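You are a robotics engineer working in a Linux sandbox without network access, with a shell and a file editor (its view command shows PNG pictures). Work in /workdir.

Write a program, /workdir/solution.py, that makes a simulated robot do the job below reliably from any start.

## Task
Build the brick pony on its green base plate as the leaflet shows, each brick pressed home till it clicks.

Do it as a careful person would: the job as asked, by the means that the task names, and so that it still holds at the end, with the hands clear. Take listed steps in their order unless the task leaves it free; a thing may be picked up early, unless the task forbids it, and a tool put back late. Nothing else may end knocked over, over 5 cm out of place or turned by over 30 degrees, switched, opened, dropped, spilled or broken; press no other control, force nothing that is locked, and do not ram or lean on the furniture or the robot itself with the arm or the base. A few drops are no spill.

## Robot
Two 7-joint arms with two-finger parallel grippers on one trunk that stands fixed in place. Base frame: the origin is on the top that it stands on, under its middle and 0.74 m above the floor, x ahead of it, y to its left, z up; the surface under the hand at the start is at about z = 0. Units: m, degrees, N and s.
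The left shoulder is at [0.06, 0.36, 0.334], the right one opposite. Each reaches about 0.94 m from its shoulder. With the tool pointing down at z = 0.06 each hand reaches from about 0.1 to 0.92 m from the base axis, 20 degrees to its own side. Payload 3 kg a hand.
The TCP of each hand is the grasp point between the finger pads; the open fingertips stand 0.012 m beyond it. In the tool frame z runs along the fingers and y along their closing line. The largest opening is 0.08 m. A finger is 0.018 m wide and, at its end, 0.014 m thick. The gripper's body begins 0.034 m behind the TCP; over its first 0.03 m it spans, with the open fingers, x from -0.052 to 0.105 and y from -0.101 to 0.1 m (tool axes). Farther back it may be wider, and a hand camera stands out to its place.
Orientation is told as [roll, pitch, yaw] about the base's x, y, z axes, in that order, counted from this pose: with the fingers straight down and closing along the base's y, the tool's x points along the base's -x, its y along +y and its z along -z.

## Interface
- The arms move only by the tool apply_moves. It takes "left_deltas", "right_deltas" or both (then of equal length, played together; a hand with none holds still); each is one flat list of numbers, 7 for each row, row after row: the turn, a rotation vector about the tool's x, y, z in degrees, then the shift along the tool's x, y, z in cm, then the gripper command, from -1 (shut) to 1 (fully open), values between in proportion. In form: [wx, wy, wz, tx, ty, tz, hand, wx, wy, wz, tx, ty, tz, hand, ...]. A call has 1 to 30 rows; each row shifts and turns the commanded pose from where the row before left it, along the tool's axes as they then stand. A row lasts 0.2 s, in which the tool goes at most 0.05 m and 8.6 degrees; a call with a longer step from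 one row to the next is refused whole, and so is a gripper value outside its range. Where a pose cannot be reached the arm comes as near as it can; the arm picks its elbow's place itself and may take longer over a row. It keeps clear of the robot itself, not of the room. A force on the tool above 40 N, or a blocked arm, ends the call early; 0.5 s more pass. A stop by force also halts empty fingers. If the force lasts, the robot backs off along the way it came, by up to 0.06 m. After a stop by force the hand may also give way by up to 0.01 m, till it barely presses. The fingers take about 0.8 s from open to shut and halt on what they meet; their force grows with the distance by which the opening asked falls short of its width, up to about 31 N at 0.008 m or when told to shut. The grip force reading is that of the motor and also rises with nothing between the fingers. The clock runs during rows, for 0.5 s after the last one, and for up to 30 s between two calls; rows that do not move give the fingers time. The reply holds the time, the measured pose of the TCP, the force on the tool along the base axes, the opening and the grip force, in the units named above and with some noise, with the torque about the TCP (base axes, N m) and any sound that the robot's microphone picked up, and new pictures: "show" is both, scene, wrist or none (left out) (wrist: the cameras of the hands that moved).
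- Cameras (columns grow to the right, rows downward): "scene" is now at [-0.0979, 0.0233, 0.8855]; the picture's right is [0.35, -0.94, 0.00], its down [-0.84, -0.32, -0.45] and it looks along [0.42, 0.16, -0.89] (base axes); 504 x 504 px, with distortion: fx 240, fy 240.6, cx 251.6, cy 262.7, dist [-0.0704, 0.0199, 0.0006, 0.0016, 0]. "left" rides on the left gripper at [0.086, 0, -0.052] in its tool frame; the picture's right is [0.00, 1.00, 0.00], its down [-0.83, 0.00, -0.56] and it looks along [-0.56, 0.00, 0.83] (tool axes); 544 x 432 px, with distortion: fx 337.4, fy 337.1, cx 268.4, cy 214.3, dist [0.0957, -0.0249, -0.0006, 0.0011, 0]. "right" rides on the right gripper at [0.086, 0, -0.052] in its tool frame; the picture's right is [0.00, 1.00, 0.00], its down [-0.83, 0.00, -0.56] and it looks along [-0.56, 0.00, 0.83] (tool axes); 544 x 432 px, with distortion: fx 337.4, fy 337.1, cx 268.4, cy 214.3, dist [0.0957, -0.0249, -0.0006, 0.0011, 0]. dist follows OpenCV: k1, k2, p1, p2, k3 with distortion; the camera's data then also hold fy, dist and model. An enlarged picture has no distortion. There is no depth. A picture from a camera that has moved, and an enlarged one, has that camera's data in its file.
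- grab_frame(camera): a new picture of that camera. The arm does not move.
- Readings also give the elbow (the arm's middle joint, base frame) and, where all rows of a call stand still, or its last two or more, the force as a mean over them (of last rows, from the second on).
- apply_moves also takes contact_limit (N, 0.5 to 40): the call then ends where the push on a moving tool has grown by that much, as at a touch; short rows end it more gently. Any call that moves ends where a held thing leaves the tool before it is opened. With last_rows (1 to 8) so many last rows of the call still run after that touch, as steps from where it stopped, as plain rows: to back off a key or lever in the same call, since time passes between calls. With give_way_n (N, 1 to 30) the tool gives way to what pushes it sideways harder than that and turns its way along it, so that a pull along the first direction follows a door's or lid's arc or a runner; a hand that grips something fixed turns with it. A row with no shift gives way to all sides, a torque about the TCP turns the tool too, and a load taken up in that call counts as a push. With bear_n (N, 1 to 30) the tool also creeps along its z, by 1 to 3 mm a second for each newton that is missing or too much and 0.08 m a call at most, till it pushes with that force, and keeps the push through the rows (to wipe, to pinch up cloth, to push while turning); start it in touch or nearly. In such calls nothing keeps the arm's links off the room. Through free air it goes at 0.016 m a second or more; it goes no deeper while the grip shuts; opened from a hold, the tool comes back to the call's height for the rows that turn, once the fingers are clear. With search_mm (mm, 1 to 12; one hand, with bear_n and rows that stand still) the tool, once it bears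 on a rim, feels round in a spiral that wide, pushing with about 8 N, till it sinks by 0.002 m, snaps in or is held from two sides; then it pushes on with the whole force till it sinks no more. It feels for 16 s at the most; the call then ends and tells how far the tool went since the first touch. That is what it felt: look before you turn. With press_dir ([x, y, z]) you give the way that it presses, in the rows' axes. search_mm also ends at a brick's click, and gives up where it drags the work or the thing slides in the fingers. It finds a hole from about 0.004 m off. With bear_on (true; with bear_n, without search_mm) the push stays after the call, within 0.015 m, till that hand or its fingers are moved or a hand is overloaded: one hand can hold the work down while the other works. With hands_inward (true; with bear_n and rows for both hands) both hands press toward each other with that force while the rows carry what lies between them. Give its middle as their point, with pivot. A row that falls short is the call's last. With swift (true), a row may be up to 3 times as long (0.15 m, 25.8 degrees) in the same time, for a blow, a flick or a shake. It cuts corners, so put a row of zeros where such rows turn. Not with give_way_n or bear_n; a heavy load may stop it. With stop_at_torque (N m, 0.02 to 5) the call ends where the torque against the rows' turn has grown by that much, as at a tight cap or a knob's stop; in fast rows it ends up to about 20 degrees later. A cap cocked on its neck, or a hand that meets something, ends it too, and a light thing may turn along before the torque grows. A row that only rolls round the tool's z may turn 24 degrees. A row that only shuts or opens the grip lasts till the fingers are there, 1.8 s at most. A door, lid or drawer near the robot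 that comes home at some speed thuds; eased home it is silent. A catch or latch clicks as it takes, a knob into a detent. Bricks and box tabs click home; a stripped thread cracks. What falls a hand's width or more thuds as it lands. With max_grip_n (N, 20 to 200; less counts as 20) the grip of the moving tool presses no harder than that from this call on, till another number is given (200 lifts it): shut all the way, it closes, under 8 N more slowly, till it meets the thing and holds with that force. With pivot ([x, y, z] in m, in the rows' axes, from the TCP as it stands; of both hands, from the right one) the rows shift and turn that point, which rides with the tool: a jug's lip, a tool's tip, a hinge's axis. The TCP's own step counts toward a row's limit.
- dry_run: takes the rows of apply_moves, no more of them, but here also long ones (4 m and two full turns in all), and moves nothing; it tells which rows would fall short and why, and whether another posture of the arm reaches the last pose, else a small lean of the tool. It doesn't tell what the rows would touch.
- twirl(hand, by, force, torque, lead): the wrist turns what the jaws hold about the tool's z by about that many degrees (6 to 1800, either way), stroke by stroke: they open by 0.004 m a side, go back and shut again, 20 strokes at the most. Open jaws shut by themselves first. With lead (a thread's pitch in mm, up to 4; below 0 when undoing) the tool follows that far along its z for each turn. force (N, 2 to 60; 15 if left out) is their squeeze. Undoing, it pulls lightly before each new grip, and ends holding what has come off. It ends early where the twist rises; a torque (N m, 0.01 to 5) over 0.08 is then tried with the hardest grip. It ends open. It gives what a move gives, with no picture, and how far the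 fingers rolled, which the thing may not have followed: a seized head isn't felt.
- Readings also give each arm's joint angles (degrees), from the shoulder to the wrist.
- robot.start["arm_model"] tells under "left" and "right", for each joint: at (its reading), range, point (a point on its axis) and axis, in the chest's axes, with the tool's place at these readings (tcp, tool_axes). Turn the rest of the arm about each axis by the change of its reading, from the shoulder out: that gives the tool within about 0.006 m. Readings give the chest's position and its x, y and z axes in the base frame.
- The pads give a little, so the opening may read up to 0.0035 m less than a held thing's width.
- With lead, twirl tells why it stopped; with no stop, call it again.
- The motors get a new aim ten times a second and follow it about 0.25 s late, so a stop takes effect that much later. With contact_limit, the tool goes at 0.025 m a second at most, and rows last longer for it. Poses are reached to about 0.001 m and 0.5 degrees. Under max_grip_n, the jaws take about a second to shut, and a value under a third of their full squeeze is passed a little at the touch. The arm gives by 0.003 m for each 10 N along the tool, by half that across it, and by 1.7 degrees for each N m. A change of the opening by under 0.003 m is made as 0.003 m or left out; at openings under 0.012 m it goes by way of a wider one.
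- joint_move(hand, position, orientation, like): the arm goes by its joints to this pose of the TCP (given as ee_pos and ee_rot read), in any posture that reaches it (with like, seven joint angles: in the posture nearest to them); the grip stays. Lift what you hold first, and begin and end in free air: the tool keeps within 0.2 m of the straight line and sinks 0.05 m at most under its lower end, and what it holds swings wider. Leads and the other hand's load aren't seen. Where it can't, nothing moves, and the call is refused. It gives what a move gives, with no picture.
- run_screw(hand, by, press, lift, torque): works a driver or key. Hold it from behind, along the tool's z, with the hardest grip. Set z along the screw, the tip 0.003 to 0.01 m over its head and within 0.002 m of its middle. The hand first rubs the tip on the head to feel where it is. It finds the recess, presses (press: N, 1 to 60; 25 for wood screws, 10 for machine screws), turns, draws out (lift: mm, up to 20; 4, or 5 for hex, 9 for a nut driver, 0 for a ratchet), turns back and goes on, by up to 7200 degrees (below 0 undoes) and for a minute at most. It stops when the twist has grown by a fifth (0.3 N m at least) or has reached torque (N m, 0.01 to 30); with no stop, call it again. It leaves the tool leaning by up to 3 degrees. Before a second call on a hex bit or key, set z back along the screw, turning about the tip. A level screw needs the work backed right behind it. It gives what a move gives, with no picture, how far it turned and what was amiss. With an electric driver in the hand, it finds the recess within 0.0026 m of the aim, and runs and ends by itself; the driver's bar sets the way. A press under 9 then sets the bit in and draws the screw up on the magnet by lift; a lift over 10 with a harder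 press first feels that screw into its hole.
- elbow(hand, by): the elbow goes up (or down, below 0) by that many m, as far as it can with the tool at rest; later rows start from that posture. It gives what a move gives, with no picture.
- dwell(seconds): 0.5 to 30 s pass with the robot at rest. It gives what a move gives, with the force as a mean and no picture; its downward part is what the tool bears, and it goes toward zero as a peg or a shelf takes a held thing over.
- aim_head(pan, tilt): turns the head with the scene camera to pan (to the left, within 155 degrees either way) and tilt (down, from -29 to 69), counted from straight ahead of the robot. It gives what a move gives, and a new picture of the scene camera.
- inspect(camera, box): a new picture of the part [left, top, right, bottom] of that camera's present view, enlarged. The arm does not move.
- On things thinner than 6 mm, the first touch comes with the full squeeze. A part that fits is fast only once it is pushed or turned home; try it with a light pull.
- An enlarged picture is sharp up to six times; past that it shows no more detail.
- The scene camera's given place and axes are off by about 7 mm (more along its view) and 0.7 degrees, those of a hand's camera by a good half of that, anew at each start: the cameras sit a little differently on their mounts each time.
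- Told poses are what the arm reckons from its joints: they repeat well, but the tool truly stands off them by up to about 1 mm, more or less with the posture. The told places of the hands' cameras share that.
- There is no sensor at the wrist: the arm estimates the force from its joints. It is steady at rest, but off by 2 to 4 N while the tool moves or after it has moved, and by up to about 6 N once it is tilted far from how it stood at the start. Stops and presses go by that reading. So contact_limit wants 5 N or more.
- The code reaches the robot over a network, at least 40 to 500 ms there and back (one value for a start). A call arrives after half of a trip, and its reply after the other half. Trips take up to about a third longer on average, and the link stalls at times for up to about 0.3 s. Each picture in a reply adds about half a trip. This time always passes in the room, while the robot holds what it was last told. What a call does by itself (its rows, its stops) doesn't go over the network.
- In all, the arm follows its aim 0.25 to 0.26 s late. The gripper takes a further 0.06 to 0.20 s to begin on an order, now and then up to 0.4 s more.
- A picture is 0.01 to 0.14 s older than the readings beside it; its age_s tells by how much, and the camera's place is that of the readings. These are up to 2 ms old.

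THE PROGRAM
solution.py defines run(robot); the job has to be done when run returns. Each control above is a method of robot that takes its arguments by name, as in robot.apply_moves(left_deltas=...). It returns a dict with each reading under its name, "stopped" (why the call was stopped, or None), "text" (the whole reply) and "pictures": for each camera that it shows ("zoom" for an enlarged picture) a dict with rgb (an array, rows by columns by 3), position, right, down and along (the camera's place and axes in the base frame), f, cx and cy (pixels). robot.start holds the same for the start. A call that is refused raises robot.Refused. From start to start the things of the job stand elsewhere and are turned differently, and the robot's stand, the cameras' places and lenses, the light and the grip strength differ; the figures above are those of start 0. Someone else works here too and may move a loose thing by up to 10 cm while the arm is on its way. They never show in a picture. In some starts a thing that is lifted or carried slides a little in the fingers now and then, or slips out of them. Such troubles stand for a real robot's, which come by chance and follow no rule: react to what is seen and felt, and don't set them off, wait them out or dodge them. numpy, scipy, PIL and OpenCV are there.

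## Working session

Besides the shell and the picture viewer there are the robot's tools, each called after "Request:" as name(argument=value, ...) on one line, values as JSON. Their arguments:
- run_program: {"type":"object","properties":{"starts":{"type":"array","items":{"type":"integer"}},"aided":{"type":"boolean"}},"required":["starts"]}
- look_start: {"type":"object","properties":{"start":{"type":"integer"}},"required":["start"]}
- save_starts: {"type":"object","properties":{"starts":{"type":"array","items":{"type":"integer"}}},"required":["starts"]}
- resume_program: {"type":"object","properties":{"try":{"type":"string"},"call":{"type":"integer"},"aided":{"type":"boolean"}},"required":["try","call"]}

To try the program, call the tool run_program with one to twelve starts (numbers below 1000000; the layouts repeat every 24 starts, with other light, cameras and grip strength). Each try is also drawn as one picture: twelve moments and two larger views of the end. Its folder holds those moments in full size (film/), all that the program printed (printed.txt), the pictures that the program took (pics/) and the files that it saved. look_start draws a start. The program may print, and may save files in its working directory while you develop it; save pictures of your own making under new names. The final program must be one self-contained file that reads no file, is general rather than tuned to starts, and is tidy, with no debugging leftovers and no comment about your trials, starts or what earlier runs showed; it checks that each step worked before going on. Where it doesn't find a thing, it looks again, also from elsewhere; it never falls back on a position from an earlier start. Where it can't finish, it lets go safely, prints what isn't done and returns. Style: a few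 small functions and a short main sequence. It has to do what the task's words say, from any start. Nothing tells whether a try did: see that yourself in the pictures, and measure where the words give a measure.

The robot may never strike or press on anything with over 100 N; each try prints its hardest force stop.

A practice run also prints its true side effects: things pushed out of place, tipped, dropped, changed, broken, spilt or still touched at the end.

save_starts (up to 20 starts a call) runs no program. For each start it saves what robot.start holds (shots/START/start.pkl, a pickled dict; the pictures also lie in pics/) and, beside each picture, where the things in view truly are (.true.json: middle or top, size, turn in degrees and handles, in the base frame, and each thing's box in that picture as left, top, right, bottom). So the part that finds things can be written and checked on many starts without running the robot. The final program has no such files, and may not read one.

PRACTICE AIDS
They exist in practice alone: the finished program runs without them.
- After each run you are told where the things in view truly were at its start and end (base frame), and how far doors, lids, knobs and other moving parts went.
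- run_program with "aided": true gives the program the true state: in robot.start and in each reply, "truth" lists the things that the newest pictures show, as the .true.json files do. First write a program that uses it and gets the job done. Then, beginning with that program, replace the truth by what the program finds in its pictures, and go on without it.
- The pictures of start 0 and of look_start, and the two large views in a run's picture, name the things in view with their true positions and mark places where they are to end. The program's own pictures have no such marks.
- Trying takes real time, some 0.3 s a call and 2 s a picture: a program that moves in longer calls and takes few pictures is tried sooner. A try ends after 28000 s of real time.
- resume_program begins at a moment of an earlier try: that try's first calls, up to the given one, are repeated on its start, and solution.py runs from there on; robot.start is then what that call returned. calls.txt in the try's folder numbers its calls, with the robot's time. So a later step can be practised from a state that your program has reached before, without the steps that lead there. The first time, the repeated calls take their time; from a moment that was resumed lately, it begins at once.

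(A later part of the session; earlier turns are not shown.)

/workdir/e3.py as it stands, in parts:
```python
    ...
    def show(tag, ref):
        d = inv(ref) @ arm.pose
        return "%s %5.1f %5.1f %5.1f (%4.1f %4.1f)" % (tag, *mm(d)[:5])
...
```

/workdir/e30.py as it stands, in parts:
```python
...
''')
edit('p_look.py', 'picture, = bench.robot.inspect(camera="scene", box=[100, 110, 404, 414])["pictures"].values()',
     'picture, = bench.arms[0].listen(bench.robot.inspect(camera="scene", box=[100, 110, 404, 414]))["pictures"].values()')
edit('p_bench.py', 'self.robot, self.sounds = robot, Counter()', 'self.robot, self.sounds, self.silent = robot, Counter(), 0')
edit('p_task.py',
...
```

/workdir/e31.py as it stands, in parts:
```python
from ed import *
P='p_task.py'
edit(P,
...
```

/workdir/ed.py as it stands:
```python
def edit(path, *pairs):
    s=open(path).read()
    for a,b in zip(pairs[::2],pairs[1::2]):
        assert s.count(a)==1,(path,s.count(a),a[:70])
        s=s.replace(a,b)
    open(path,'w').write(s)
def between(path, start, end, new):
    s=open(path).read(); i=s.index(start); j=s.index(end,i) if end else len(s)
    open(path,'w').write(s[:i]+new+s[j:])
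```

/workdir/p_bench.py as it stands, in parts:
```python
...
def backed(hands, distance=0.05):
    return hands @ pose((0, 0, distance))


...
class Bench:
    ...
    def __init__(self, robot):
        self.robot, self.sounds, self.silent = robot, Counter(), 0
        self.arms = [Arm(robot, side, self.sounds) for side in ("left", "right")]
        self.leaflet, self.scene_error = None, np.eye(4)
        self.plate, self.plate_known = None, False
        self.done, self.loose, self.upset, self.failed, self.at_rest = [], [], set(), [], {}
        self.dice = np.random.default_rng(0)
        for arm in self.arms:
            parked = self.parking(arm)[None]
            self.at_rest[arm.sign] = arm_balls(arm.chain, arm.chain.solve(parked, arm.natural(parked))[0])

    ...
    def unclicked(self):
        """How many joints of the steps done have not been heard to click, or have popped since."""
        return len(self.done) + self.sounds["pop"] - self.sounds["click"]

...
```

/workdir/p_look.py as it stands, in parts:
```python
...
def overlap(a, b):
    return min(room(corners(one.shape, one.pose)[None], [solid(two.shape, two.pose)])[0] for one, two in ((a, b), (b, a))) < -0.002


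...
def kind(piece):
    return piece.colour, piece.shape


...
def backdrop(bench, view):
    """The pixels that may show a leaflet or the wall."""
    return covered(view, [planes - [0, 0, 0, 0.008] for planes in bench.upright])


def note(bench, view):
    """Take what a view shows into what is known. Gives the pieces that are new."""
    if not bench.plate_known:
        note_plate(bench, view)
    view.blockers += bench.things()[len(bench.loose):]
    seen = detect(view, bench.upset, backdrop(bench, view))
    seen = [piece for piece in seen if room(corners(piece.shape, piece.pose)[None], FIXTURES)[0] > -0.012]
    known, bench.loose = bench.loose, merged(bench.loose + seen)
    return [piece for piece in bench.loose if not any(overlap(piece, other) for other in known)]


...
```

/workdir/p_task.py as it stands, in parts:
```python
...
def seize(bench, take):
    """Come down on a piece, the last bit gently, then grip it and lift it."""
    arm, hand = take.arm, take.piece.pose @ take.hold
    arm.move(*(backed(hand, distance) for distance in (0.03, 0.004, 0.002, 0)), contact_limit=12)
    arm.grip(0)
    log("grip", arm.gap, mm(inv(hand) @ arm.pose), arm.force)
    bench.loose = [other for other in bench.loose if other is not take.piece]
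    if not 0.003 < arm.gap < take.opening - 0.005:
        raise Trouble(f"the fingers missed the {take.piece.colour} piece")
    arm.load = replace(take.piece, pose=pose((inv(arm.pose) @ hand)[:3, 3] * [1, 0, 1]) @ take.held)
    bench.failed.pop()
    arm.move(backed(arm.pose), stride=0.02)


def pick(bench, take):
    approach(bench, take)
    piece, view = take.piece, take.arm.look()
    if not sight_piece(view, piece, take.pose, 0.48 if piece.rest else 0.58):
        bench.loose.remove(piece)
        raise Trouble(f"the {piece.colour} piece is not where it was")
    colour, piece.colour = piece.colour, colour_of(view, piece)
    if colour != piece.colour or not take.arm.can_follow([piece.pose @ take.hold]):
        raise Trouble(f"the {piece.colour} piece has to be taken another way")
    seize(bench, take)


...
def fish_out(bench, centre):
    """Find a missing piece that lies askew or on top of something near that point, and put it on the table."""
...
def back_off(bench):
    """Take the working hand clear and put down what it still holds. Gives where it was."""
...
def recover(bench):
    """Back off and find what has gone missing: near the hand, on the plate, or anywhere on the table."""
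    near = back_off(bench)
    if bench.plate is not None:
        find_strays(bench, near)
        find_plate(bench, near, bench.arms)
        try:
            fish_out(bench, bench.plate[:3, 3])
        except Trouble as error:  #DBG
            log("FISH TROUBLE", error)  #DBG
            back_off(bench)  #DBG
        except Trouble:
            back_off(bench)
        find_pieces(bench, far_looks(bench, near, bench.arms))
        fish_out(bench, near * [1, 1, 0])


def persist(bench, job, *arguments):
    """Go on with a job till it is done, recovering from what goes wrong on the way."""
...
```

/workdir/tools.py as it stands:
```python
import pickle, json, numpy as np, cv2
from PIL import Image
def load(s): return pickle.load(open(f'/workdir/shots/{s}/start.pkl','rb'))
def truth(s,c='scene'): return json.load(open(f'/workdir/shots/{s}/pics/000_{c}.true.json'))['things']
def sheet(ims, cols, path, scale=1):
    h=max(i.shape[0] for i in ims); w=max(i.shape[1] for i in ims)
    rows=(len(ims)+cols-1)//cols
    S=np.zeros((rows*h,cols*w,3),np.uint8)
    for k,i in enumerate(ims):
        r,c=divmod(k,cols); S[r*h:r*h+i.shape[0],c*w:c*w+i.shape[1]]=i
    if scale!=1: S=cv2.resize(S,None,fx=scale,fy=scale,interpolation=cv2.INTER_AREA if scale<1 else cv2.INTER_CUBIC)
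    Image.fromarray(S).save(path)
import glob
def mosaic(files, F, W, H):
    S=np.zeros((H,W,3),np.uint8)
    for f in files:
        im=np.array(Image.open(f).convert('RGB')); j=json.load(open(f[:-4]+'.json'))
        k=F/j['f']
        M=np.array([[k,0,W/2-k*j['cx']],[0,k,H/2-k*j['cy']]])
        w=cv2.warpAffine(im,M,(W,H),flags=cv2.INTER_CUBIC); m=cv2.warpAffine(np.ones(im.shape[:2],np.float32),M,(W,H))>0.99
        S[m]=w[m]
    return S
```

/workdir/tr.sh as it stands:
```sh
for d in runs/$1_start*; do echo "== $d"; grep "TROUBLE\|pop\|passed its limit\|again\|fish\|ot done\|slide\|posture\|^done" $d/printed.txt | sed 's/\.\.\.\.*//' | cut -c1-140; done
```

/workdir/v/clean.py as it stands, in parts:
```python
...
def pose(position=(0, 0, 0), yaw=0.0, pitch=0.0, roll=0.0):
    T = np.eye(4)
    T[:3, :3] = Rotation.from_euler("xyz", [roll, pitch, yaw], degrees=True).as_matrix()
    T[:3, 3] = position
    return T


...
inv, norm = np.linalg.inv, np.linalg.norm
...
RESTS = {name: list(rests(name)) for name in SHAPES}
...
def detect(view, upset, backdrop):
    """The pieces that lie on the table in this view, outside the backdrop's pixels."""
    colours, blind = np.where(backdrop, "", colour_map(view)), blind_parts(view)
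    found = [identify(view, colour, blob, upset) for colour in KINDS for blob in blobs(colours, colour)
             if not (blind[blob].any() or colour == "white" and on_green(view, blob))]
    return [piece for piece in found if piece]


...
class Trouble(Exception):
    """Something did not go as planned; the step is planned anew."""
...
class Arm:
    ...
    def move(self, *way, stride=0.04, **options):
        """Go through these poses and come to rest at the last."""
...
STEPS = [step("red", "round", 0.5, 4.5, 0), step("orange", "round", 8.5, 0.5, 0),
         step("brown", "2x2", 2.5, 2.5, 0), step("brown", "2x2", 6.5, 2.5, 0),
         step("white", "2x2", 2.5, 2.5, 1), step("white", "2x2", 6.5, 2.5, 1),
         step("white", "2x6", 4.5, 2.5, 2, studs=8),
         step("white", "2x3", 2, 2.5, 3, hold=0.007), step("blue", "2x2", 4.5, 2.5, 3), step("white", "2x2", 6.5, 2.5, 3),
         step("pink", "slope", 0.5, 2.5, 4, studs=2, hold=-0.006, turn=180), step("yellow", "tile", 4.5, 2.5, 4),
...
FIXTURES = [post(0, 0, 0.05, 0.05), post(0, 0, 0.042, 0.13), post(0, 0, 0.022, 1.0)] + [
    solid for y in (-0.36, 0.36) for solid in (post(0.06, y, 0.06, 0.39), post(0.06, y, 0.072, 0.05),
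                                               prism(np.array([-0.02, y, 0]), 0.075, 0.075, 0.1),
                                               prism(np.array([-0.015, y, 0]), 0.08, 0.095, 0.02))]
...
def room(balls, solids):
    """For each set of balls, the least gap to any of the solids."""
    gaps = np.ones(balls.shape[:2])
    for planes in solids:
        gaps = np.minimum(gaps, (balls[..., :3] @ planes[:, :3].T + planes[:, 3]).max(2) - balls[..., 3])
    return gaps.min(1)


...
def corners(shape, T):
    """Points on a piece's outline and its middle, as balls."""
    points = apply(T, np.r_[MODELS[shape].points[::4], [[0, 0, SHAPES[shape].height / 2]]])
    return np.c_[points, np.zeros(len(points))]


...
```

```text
done 3 0 ....................................................................................................................................................................................................................................................................................................................................................................................................................................................................................................................................................................................................................................................................................................................................................................................................................................................................................................................................................................................................................................................................................................................................................................................................................................................................................................................................................................................................................................................................................................................................................................................................................................................................................................................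..........................................................................................................................................................................................................................................................................................................................................................................................................................................................................................................................................................................................................................................................................................................................

start 117: the program ran to its end; ended at 1980 s after 1037 calls; force stops 1, the hardest at 40 N; side effects: none; picture: runs/042_start117/film.png
truly, at the start (base frame, m): green base plate middle [0.179, -0.039, 0.005], turned 9.0 degrees; orange round brick middle [0.415, 0.33, 0.012], turned -74.0 degrees; red round brick middle [0.444, -0.03, 0.012], turned -128.0 degrees; brown two-by-two brick middle [0.307, 0.476, 0.012], turned -138.0 degrees; brown two-by-two brick middle [0.473, 0.415, 0.012], turned 105.0 degrees; white two-by-two brick middle [0.338, -0.17, 0.012], turned -171.0 degrees; white two-by-two brick middle [0.247, -0.295, 0.012], turned -60.0 degrees; white two-by-six brick middle [0.136, 0.131, 0.012], turned -162.0 degrees; white two-by-three brick middle [0.182, 0.227, 0.012], turned -174.0 degrees; blue two-by-two brick middle [0.162, -0.282, 0.012], turned -75.0 degrees; white two-by-two brick middle [0.496, 0.304, 0.012], turned -71.0 degrees; pink two-by-two sloped brick middle [0.219, 0.062, 0.012], turned 90.0 degrees; yellow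 two-by-two building tile middle [0.299, -0.235, 0.003], turned 111.0 degrees; white two-by-three brick middle [0.239, 0.307, 0.012], turned 8.0 degrees; pink two-by-two sloped brick middle [0.203, 0.365, 0.012], turned -2.0 degrees; white one-by-two brick middle [0.415, 0.059, 0.012], turned 48.0 degrees
truly, at the end (base frame, m): green base plate middle [0.254, -0.036, 0.005], turned 7.0 degrees; orange round brick middle [0.322, -0.06, 0.018], turned -173.0 degrees; red round brick middle [0.187, -0.012, 0.018], turned -173.0 degrees; brown two-by-two brick middle [0.286, -0.032, 0.018], turned -173.0 degrees; white two-by-two brick middle [0.286, -0.032, 0.076], turned -83.0 degrees; white two-by-six brick middle [0.254, -0.036, 0.057], turned -173.0 degrees; white two-by-three brick middle [0.215, -0.041, 0.076], turned -173.0 degrees; white two-by-two brick middle [0.286, -0.032, 0.037], turned -173.0 degrees; pink two-by-two sloped brick middle [0.191, -0.043, 0.095], turned -174.0 degrees; yellow two-by-two building tile middle [0.254, -0.036, 0.087], turned 97.0 degrees; white two-by-two brick middle [0.286, -0.032, 0.095], turned -83.0 degrees; white two-by-three brick middle [0.294, -0.031, 0.114], turned -173.0 degrees; pink two-by-two sloped brick middle [0.271, -0.034, 0.133], turned -174.0 degrees; white one-by-two brick middle [0.294, -0.031, 0.133], turned 97.0 degrees; white two-by-two sloped brick middle [0.318, -0.029, 0.133], turned 6.0 degrees; pink two-by-two building plate middle [0.287, -0.032, 0.146], turned 97.0 degrees
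2155989026131 0.431751067820593
[214 1980] elbow 0.024 [-38.7 -44.  -29.9] [-57.4 -38.8 -14.9] [-75.21 -37.33  -0.01] [0.81 0.3  0.1 ] 1.3
done 20 0 ...........................................................................................................................................................................................................................................................................................................................................................................................................................................................................................................................................................................................................................................................................................................................................................................................................................................................................................................................................................................................................................................................................................................................................................................................................................................................................................................................................................................................................................................................................................................................................................................................................................................................................................................................................................................................................................................................................................................................................................................................................................................................................................................................................................................................................................................................................................................................................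...................................................................................................

start 118: the program ran to its end; ended at 1287 s after 647 calls; force stops 0; side effects: none; picture: runs/042_start118/film.png
truly, at the start (base frame, m): green base plate middle [0.403, 0.004, 0.005], turned 42.0 degrees; orange round brick middle [0.198, -0.002, 0.012], turned 92.0 degrees; red round brick middle [0.574, 0.247, 0.012], turned -17.0 degrees; brown two-by-two brick middle [0.405, 0.472, 0.012], turned -92.0 degrees; brown two-by-two brick middle [0.526, 0.386, 0.012], turned -57.0 degrees; white two-by-two brick middle [0.405, -0.208, 0.012], turned -97.0 degrees; white two-by-two brick middle [0.448, -0.125, 0.012], turned 41.0 degrees; white two-by-six brick middle [0.265, -0.036, 0.012], turned 71.0 degrees; white two-by-three brick middle [0.461, 0.159, 0.012], turned -92.0 degrees; blue two-by-two brick middle [0.281, -0.213, 0.012], turned 66.0 degrees; white two-by-two brick middle [0.324, 0.165, 0.012], turned -140.0 degrees; pink two-by-two sloped brick middle [0.167, -0.077, 0.012], turned -95.0 degrees; yellow two-by-two building tile middle [0.211, 0.17, 0.003], turned -93.0 degrees; white two-by-two brick middle [0.197, 0.354, 0.012], turned 154.0 degrees; white two-by-three brick middle [0.474, 0.253, 0.012], turned -54.0 degrees; pink two-by-two sloped brick middle [0.134, 0.174, 0.012], turned -70.0 degrees
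truly, at the end (base frame, m): green base plate middle [0.399, 0.005, 0.005], turned 41.0 degrees; orange round brick middle [0.468, 0.023, 0.018], turned -49.0 degrees; red round brick middle [0.329, -0.012, 0.018], turned -139.0 degrees; brown two-by-two brick middle [0.375, -0.015, 0.018], turned -49.0 degrees; white two-by-six brick middle [0.399, 0.005, 0.057], turned 41.0 degrees; blue two-by-two brick middle [0.399, 0.005, 0.076], turned 40.0 degrees; pink two-by-two sloped brick middle [0.412, 0.015, 0.133], turned -139.0 degrees; yellow two-by-two building tile middle [0.399, 0.005, 0.087], turned -140.0 degrees; white two-by-three brick middle [0.369, -0.021, 0.076], turned -139.0 degrees; pink two-by-two sloped brick middle [0.351, -0.037, 0.095], turned -139.0 degrees; white two-by-two sloped brick middle [0.448, 0.046, 0.134], turned 41.0 degrees; pink two-by-two building plate middle [0.424, 0.026, 0.146], turned -49.0 degrees; white round brick middle [0.425, 0.037, 0.159], turned -85.0 degrees; white round brick middle [0.435, 0.025, 0.159], turned -76.0 degrees
0. -20. 146. -13.  73.  12.]
[112 1286] elbow 0.010 [-51.4 -40.1 -19.9] [-61.8 -38.3 -11.4] [-75.17 -37.32   0.  ] [-0.01  0.41 -0.2 ] 1.4
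done 20 0 ..............................................................................................................................................................................................................................................................................................................................................................................................................................................................................................................................................................................................................................................................................................................................................................................................................................................................................................................................................................................................................................................................................................................................................................................................................................................................................................................................................................................................................................................................................................................................................................................................................................................................................................................................................................................................................................................................................................................................................................................................................................................................................................................................................................................................................................................................................................................................................................................................................................................

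start 119: the program ran to its end; ended at 1258 s after 693 calls; force stops 0; side effects: none; picture: runs/042_start119/film.png
truly, at the start (base frame, m): green base plate middle [0.35, -0.075, 0.005], turned -108.0 degrees; orange round brick middle [0.075, 0.185, 0.012], turned 116.0 degrees; brown two-by-two brick middle [0.422, 0.206, 0.012], turned -39.0 degrees; brown two-by-two brick middle [0.298, 0.358, 0.012], turned 109.0 degrees; white two-by-two brick middle [0.1, -0.114, 0.012], turned -147.0 degrees; white two-by-two brick middle [0.369, -0.358, 0.012], turned -139.0 degrees; white two-by-six brick middle [0.478, -0.26, 0.012], turned -176.0 degrees; white two-by-three brick middle [0.276, 0.234, 0.012], turned -58.0 degrees; blue two-by-two brick middle [0.365, -0.283, 0.012], turned -179.0 degrees; white two-by-two brick middle [0.102, 0.009, 0.012], turned 3.0 degrees; pink two-by-two sloped brick middle [0.478, 0.024, 0.012], turned 66.0 degrees; yellow two-by-two building tile middle [0.231, -0.235, 0.003], turned 160.0 degrees; white two-by-two brick middle [0.371, 0.143, 0.012], turned -56.0 degrees; white two-by-three brick middle [0.296, 0.07, 0.012], turned -122.0 degrees; pink two-by-two sloped brick middle [0.452, 0.377, 0.012], turned -152.0 degrees; white one-by-two brick middle [0.223, 0.16, 0.012], turned -47.0 degrees
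truly, at the end (base frame, m): green base plate middle [0.351, -0.076, 0.005], turned -108.0 degrees; orange round brick middle [0.401, -0.024, 0.018], turned 72.0 degrees; red round brick middle [0.301, -0.127, 0.018], turned 162.0 degrees; brown two-by-two brick middle [0.341, -0.106, 0.018], turned -108.0 degrees; brown two-by-two brick middle [0.361, -0.045, 0.018], turned 72.0 degrees; white two-by-two brick middle [0.361, -0.045, 0.076], turned 162.0 degrees; white two-by-two brick middle [0.361, -0.045, 0.037], turned 162.0 degrees; white two-by-six brick middle [0.351, -0.076, 0.057], turned -108.0 degrees; white two-by-three brick middle [0.364, -0.037, 0.114], turned -108.0 degrees; blue two-by-two brick middle [0.351, -0.076, 0.076], turned 162.0 degrees; white two-by-two brick middle [0.361, -0.045, 0.095], turned 72.0 degrees; pink two-by-two sloped brick middle [0.357, -0.06, 0.133], turned -108.0 degrees; yellow two-by-two building tile middle [0.351, -0.076, 0.087], turned 162.0 degrees; white two-by-two brick middle [0.341, -0.106, 0.037], turned -108.0 degrees; white two-by-three brick middle [0.339, -0.114, 0.076], turned -108.0 degrees; pink two-by-two sloped brick middle [0.332, -0.137, 0.095], turned -108.0 degrees
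98809253 0.36527548703221785
[117 1258] elbow 0.019 [-41.9 -42.4 -27.8] [-57.7 -38.5 -14.9] [-75.16 -37.34  -0.01] [ 0.03  0.51 -0.4 ] 1.2
done 20 0 ...........................................................................................................................................................................................................................................................................................................................................................................................................................................................................................................................................................................................................................................................................................................................................................................................................................................................................................................................................................................................................................................................................................................................................................................................................................................................................................................................................................................................................................................................................................................................................................................................................................................................................................................................................................................................................................................................................................................................................................................................................................................................................................................................................................................................................................................................................................................................................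...................................................................................................
```

```bash
cd /workdir; grep -n -A45 "slipped out" runs/042_start116/printed.txt | grep -v "elbow\|fly\|posture" | sed 's/^[0-9]*.//; s/  */ /g; s/\(\.[0-9][0-9]\)[0-9]*/\1/g' | cut -c1-140 | head -48
```

```text
[23 272] TROUBLE the piece has slipped out of the fingers
[25 282] missing {('brown', '2x2'): 1}
[25 282] found brown 2x2 1 [ 361.87 157.53 23.3 -180. 0. -131.42] 18
[26 289] confirmed [('brown', '2x2', 1, 52)]
[27 294] plate seen [298.71 -10.55 0.03 -0.17 0.1 113.37] 0.89 0.89
[27 294] === step 2 brown 2x2
[28 294] pick brown 2x2 0 left [295.22 386.37 18. 0. 28. 6.2 ] hold [ 0. 0. 18. 0. 28. 0.]
[29 325] piece [-0.91 -0.63 -0. -0. -0. 0.05] 0.86
[29 325] colours {'white': 0.0, 'blue': 0.0, 'brown': 0.87}
[29 330] grip 0.03 [ 0.33 0.59 0.63 -0.08 0.1 -0.04] [ 1.27 -1.12 0.85]
[29 332] set down [ 380.54 -140.22 18.4 -0. 28. -22.39] piece [ 380. -140. 0. 0. 0. -22.39]
[29 344] short [-3.18 -1.8 1.88 -0.07 -0.2 -0.43] [ 1.1 -1.3 -0.1] [ 27. 52. 32. 88. -11. 71. 37.]
[29 352] === step 2 brown 2x2
[30 352] pick brown 2x2 0 left [ 380. -140. 18. 0. 0. -22.39] hold [ 0. 0. 18. 0. 0. 180.]
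[31 356] piece [-1.48 1.34 -0. 0. 0. -0.05] 0.90
[31 356] colours {'white': 0.01, 'blue': 0.0, 'brown': 0.69}
[31 361] grip 0.03 [-0.67 0.16 -0.2 0.1 0. -0.26] [ 0.15 -0.16 1. ]
[32 366] held [-0.36 0.07 -3.75 0.06 0.08 0.25] 0.81
[32 366] plate [-0.37 0.92 -0.3 -0.1 0.26 0.04] 0.88
[32 366] near [ 0.06 -0.03 0.02] 0.87
[33 368] plate [-0.07 0.15 -0.16 -0.07 0.24 -0.02] 0.86
[33 368] near [ 0.08 -0.01 0.01] 0.86
[33 370] miss 1 [-0.05 0.07 0.01] 0.05 [ 0.02 -0.13] [ 0.2 -1.3 -0.7]
[33 372] push [-0.43 -0.54 3.38 0.02 -0.13 -0.05] [0.2 0.9 3. ]
[33 373] push [-0.65 -0.55 2.88 0.02 -0.13 -0.05] [-0.5 2.5 8.1]
[33 374] push [-0.84 -0.25 2.78 0.02 -0.13 -0.05] [-0.8 2.8 10.2]
[33 375] push [-0.95 -0.39 1.08 0.12 -0.03 -0.05] [-1.2 0.3 9.8]
[33 376] told ['heard: click']
[33 376] push [-0.71 -0.64 0.08 0.02 -0.03 -0.05] [-1.3 1.1 12.2]
[33 377] seen 0 [ 1.2 -1.1 5.3]
[33 380] === step 3 brown 2x2
[34 380] pick brown 2x2 1 left [ 369.33 161.76 15.42 0. -28. -143.63] hold [ -7.5 -0. 7.88 180. 28. 0. ]
[35 391] piece [11.94 -0.57 0. -0. -0. 9.12] 0.17
[35 391] TROUBLE the brown piece is not where it was
[37 401] missing {('brown', '2x2'): 1}
[37 401] found brown 2x2 1 [ 362.36 155.18 23.3 180. 0. -151.47] 14
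[38 408] confirmed [('brown', '2x2', 1, 22)]
[39 414] plate seen [298.71 -12.15 0.18 0. 0.41 113.14] 0.89 0.72
[39 414] === step 3 brown 2x2
[40 414] pick brown 2x2 1 right [364.82 148.29 15.42 -0. -28. 102.11] hold [ 1.94 -7.24 7.88 -180. 28. 105. ]
[40 428] short [-1.76 3.77 -0.61 -0.1 -0.1 0.4 ] [ 0.67 -0.41 0.98] [-43. -42. -26. 146. -18. 74. 17.]
[41 446] piece [ 7.41 -6.16 0. 0. -0. -6.78] 0.16
[41 446] TROUBLE the brown piece is not where it was
```

```bash
cd /workdir && python - <<'EOF'
import pickle
from tools import sheet
sheet([pickle.load(open(f'runs/042_start116/k{k:03d}.pkl','rb'))['picture']['rgb'][100:380,130:430] for k in (26,35,38,41)],4,'v/show.png')
EOF
```

```text
(no output)
```

View /workdir/v/show.png

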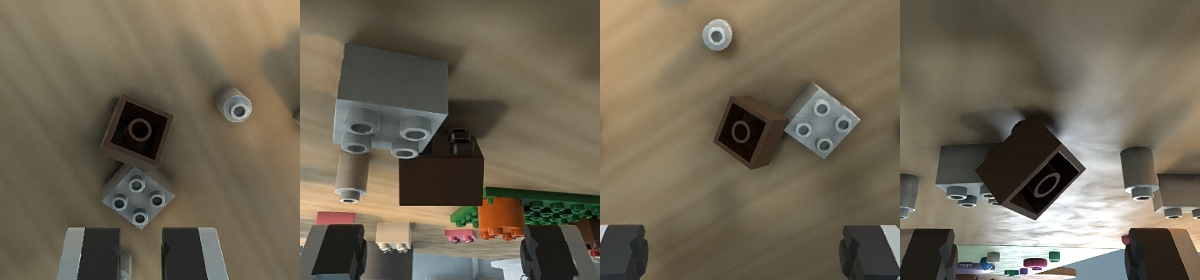

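```bash
cd /workdir && cat > /tmp/e.py <<'EOF'
from ed import *
edit('p_bench.py',
'''        self.done, self.loose, self.upset, self.failed, self.at_rest = [], [], set(), [], {}
        self.dice = np.random.default_rng(0)
''','''        self.done, self.loose = [], []
        # The kinds that may have tumbled, the sightings that proved wrong, and the poses of a hand that led to trouble.
        self.upset, self.doubted, self.failed = set(), [], []
        self.at_rest, self.dice = {}, np.random.default_rng(0)
''')
edit('p_look.py',
'''def note(bench, view):''','''def credible(bench, piece):
    """Not so a sighting inside the robot's own parts, nor one that has proved wrong twice, as that of a tilted piece does."""
    wrong = sum(other.colour == piece.colour and overlap(piece, other) for other in bench.doubted)
    return wrong < 2 and room(corners(piece.shape, piece.pose)[None], FIXTURES)[0] > -0.012


def note(bench, view):''',
'''    seen = detect(view, bench.upset, backdrop(bench, view))
    seen = [piece for piece in seen if room(corners(piece.shape, piece.pose)[None], FIXTURES)[0] > -0.012]
''','''    seen = [piece for piece in detect(view, bench.upset, backdrop(bench, view)) if credible(bench, piece)]
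''')
edit('p_task.py',
'''        bench.loose.remove(piece)
        raise Trouble(f"the {piece.colour} piece is not where it was")
''','''        bench.loose.remove(piece)
        bench.doubted.append(piece)
        raise Trouble(f"the {piece.colour} piece is not where it was")
''',
'''    bench.failed.pop()
    arm.move(backed(arm.pose), stride=0.02)


def pick''','''    bench.failed.pop()
    bench.doubted.clear()
    arm.move(backed(arm.pose), stride=0.02)


def pick''',
'''            fish_out(bench, bench.plate[:3, 3])
''','''            fish_out(bench, near if len(bench.doubted) > 1 else bench.plate[:3, 3])
''',
'''        fish_out(bench, near * [1, 1, 0])
''','''        fish_out(bench, near)
''',
'''    near = back_off(bench)
''','''    near = back_off(bench) * [1, 1, 0]
''')
EOF
PYTHONPATH=. python /tmp/e.py && cat > x7.py <<'EOF'
def experiment(bench):
    for p in bench.loose:
        p.rest = int(np.argmin([norm(r.pose[2] - p.pose[2]) for r in RESTS[p.shape]]))
        if p.rest: bench.upset.add(kind(p))
    for step in STEPS[len(bench.done):][:3]:
        persist(bench, build, step)
    print("done", len(bench.done), bench.unclicked(), "." * 2400)
EOF
export OMP_NUM_THREADS=1; python resume.py 042_start116 34 3 0 x7.py; grep inspect runs/042_start116/calls.txt | awk '$2>370 && $2<390'; sh tr.sh 042 | grep -v "posture\|slipped\|\] slide" | sed '/start116/,/start117/{/TROUBLE/d}' | sed 's/  */ /g' | cut -c1-110
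```

```text
174 380.2 s inspect
== runs/042_start108
[19 334] TROUBLE the brown piece is not where it was
[87 1187] dry left hand would fall short: row 20, 21, 22, 23, 24 (row 20: joint 1, 2 at its end (1 is at the s
done 20 0 
== runs/042_start109
done 20 0 
== runs/042_start110
[102 1048] TROUBLE the piece did not click
done 20 0 
== runs/042_start111
[15 286] told ['stopped in row 12 (left hand): the force on the tool passed its limit at 40 N (the readings ar
done 20 0 
== runs/042_start112
[14 158] TROUBLE the red piece is not where it was
done 20 0 
== runs/042_start113
done 20 0 
== runs/042_start114
[60 698] TROUBLE the white piece is not where it was
done 20 0 
== runs/042_start115
[31 305] fish orange round 6 818 [347.69 -38.28 2. 377.69 -8.28 29. ] 1855
done 20 0 
== runs/042_start116
Not done: the last 17 pieces, because the brown piece is not where it was
done 3 0 
== runs/042_start117
[32 287] TROUBLE the brown piece is not where it was
[42 349] fish brown 2x2 6 10 [343.93 -60.06 2. 346.93 -46.14 5. ] 0
[96 804] fish brown 2x2 6 900 [511.5 469.5 2. 544.5 505.5 29. ] 668
[131 1137] told ['heard: click', 'stopped in row 3 (right hand): the force on the tool passed its limit at 40 
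[135 1196] TROUBLE the blue piece is not where it was
[169 1531] TROUBLE the white piece is not where it was
done 20 0 
== runs/042_start118
done 20 0 
== runs/042_start119
[68 682] TROUBLE the fingers missed the yellow piece
done 20 0 
```

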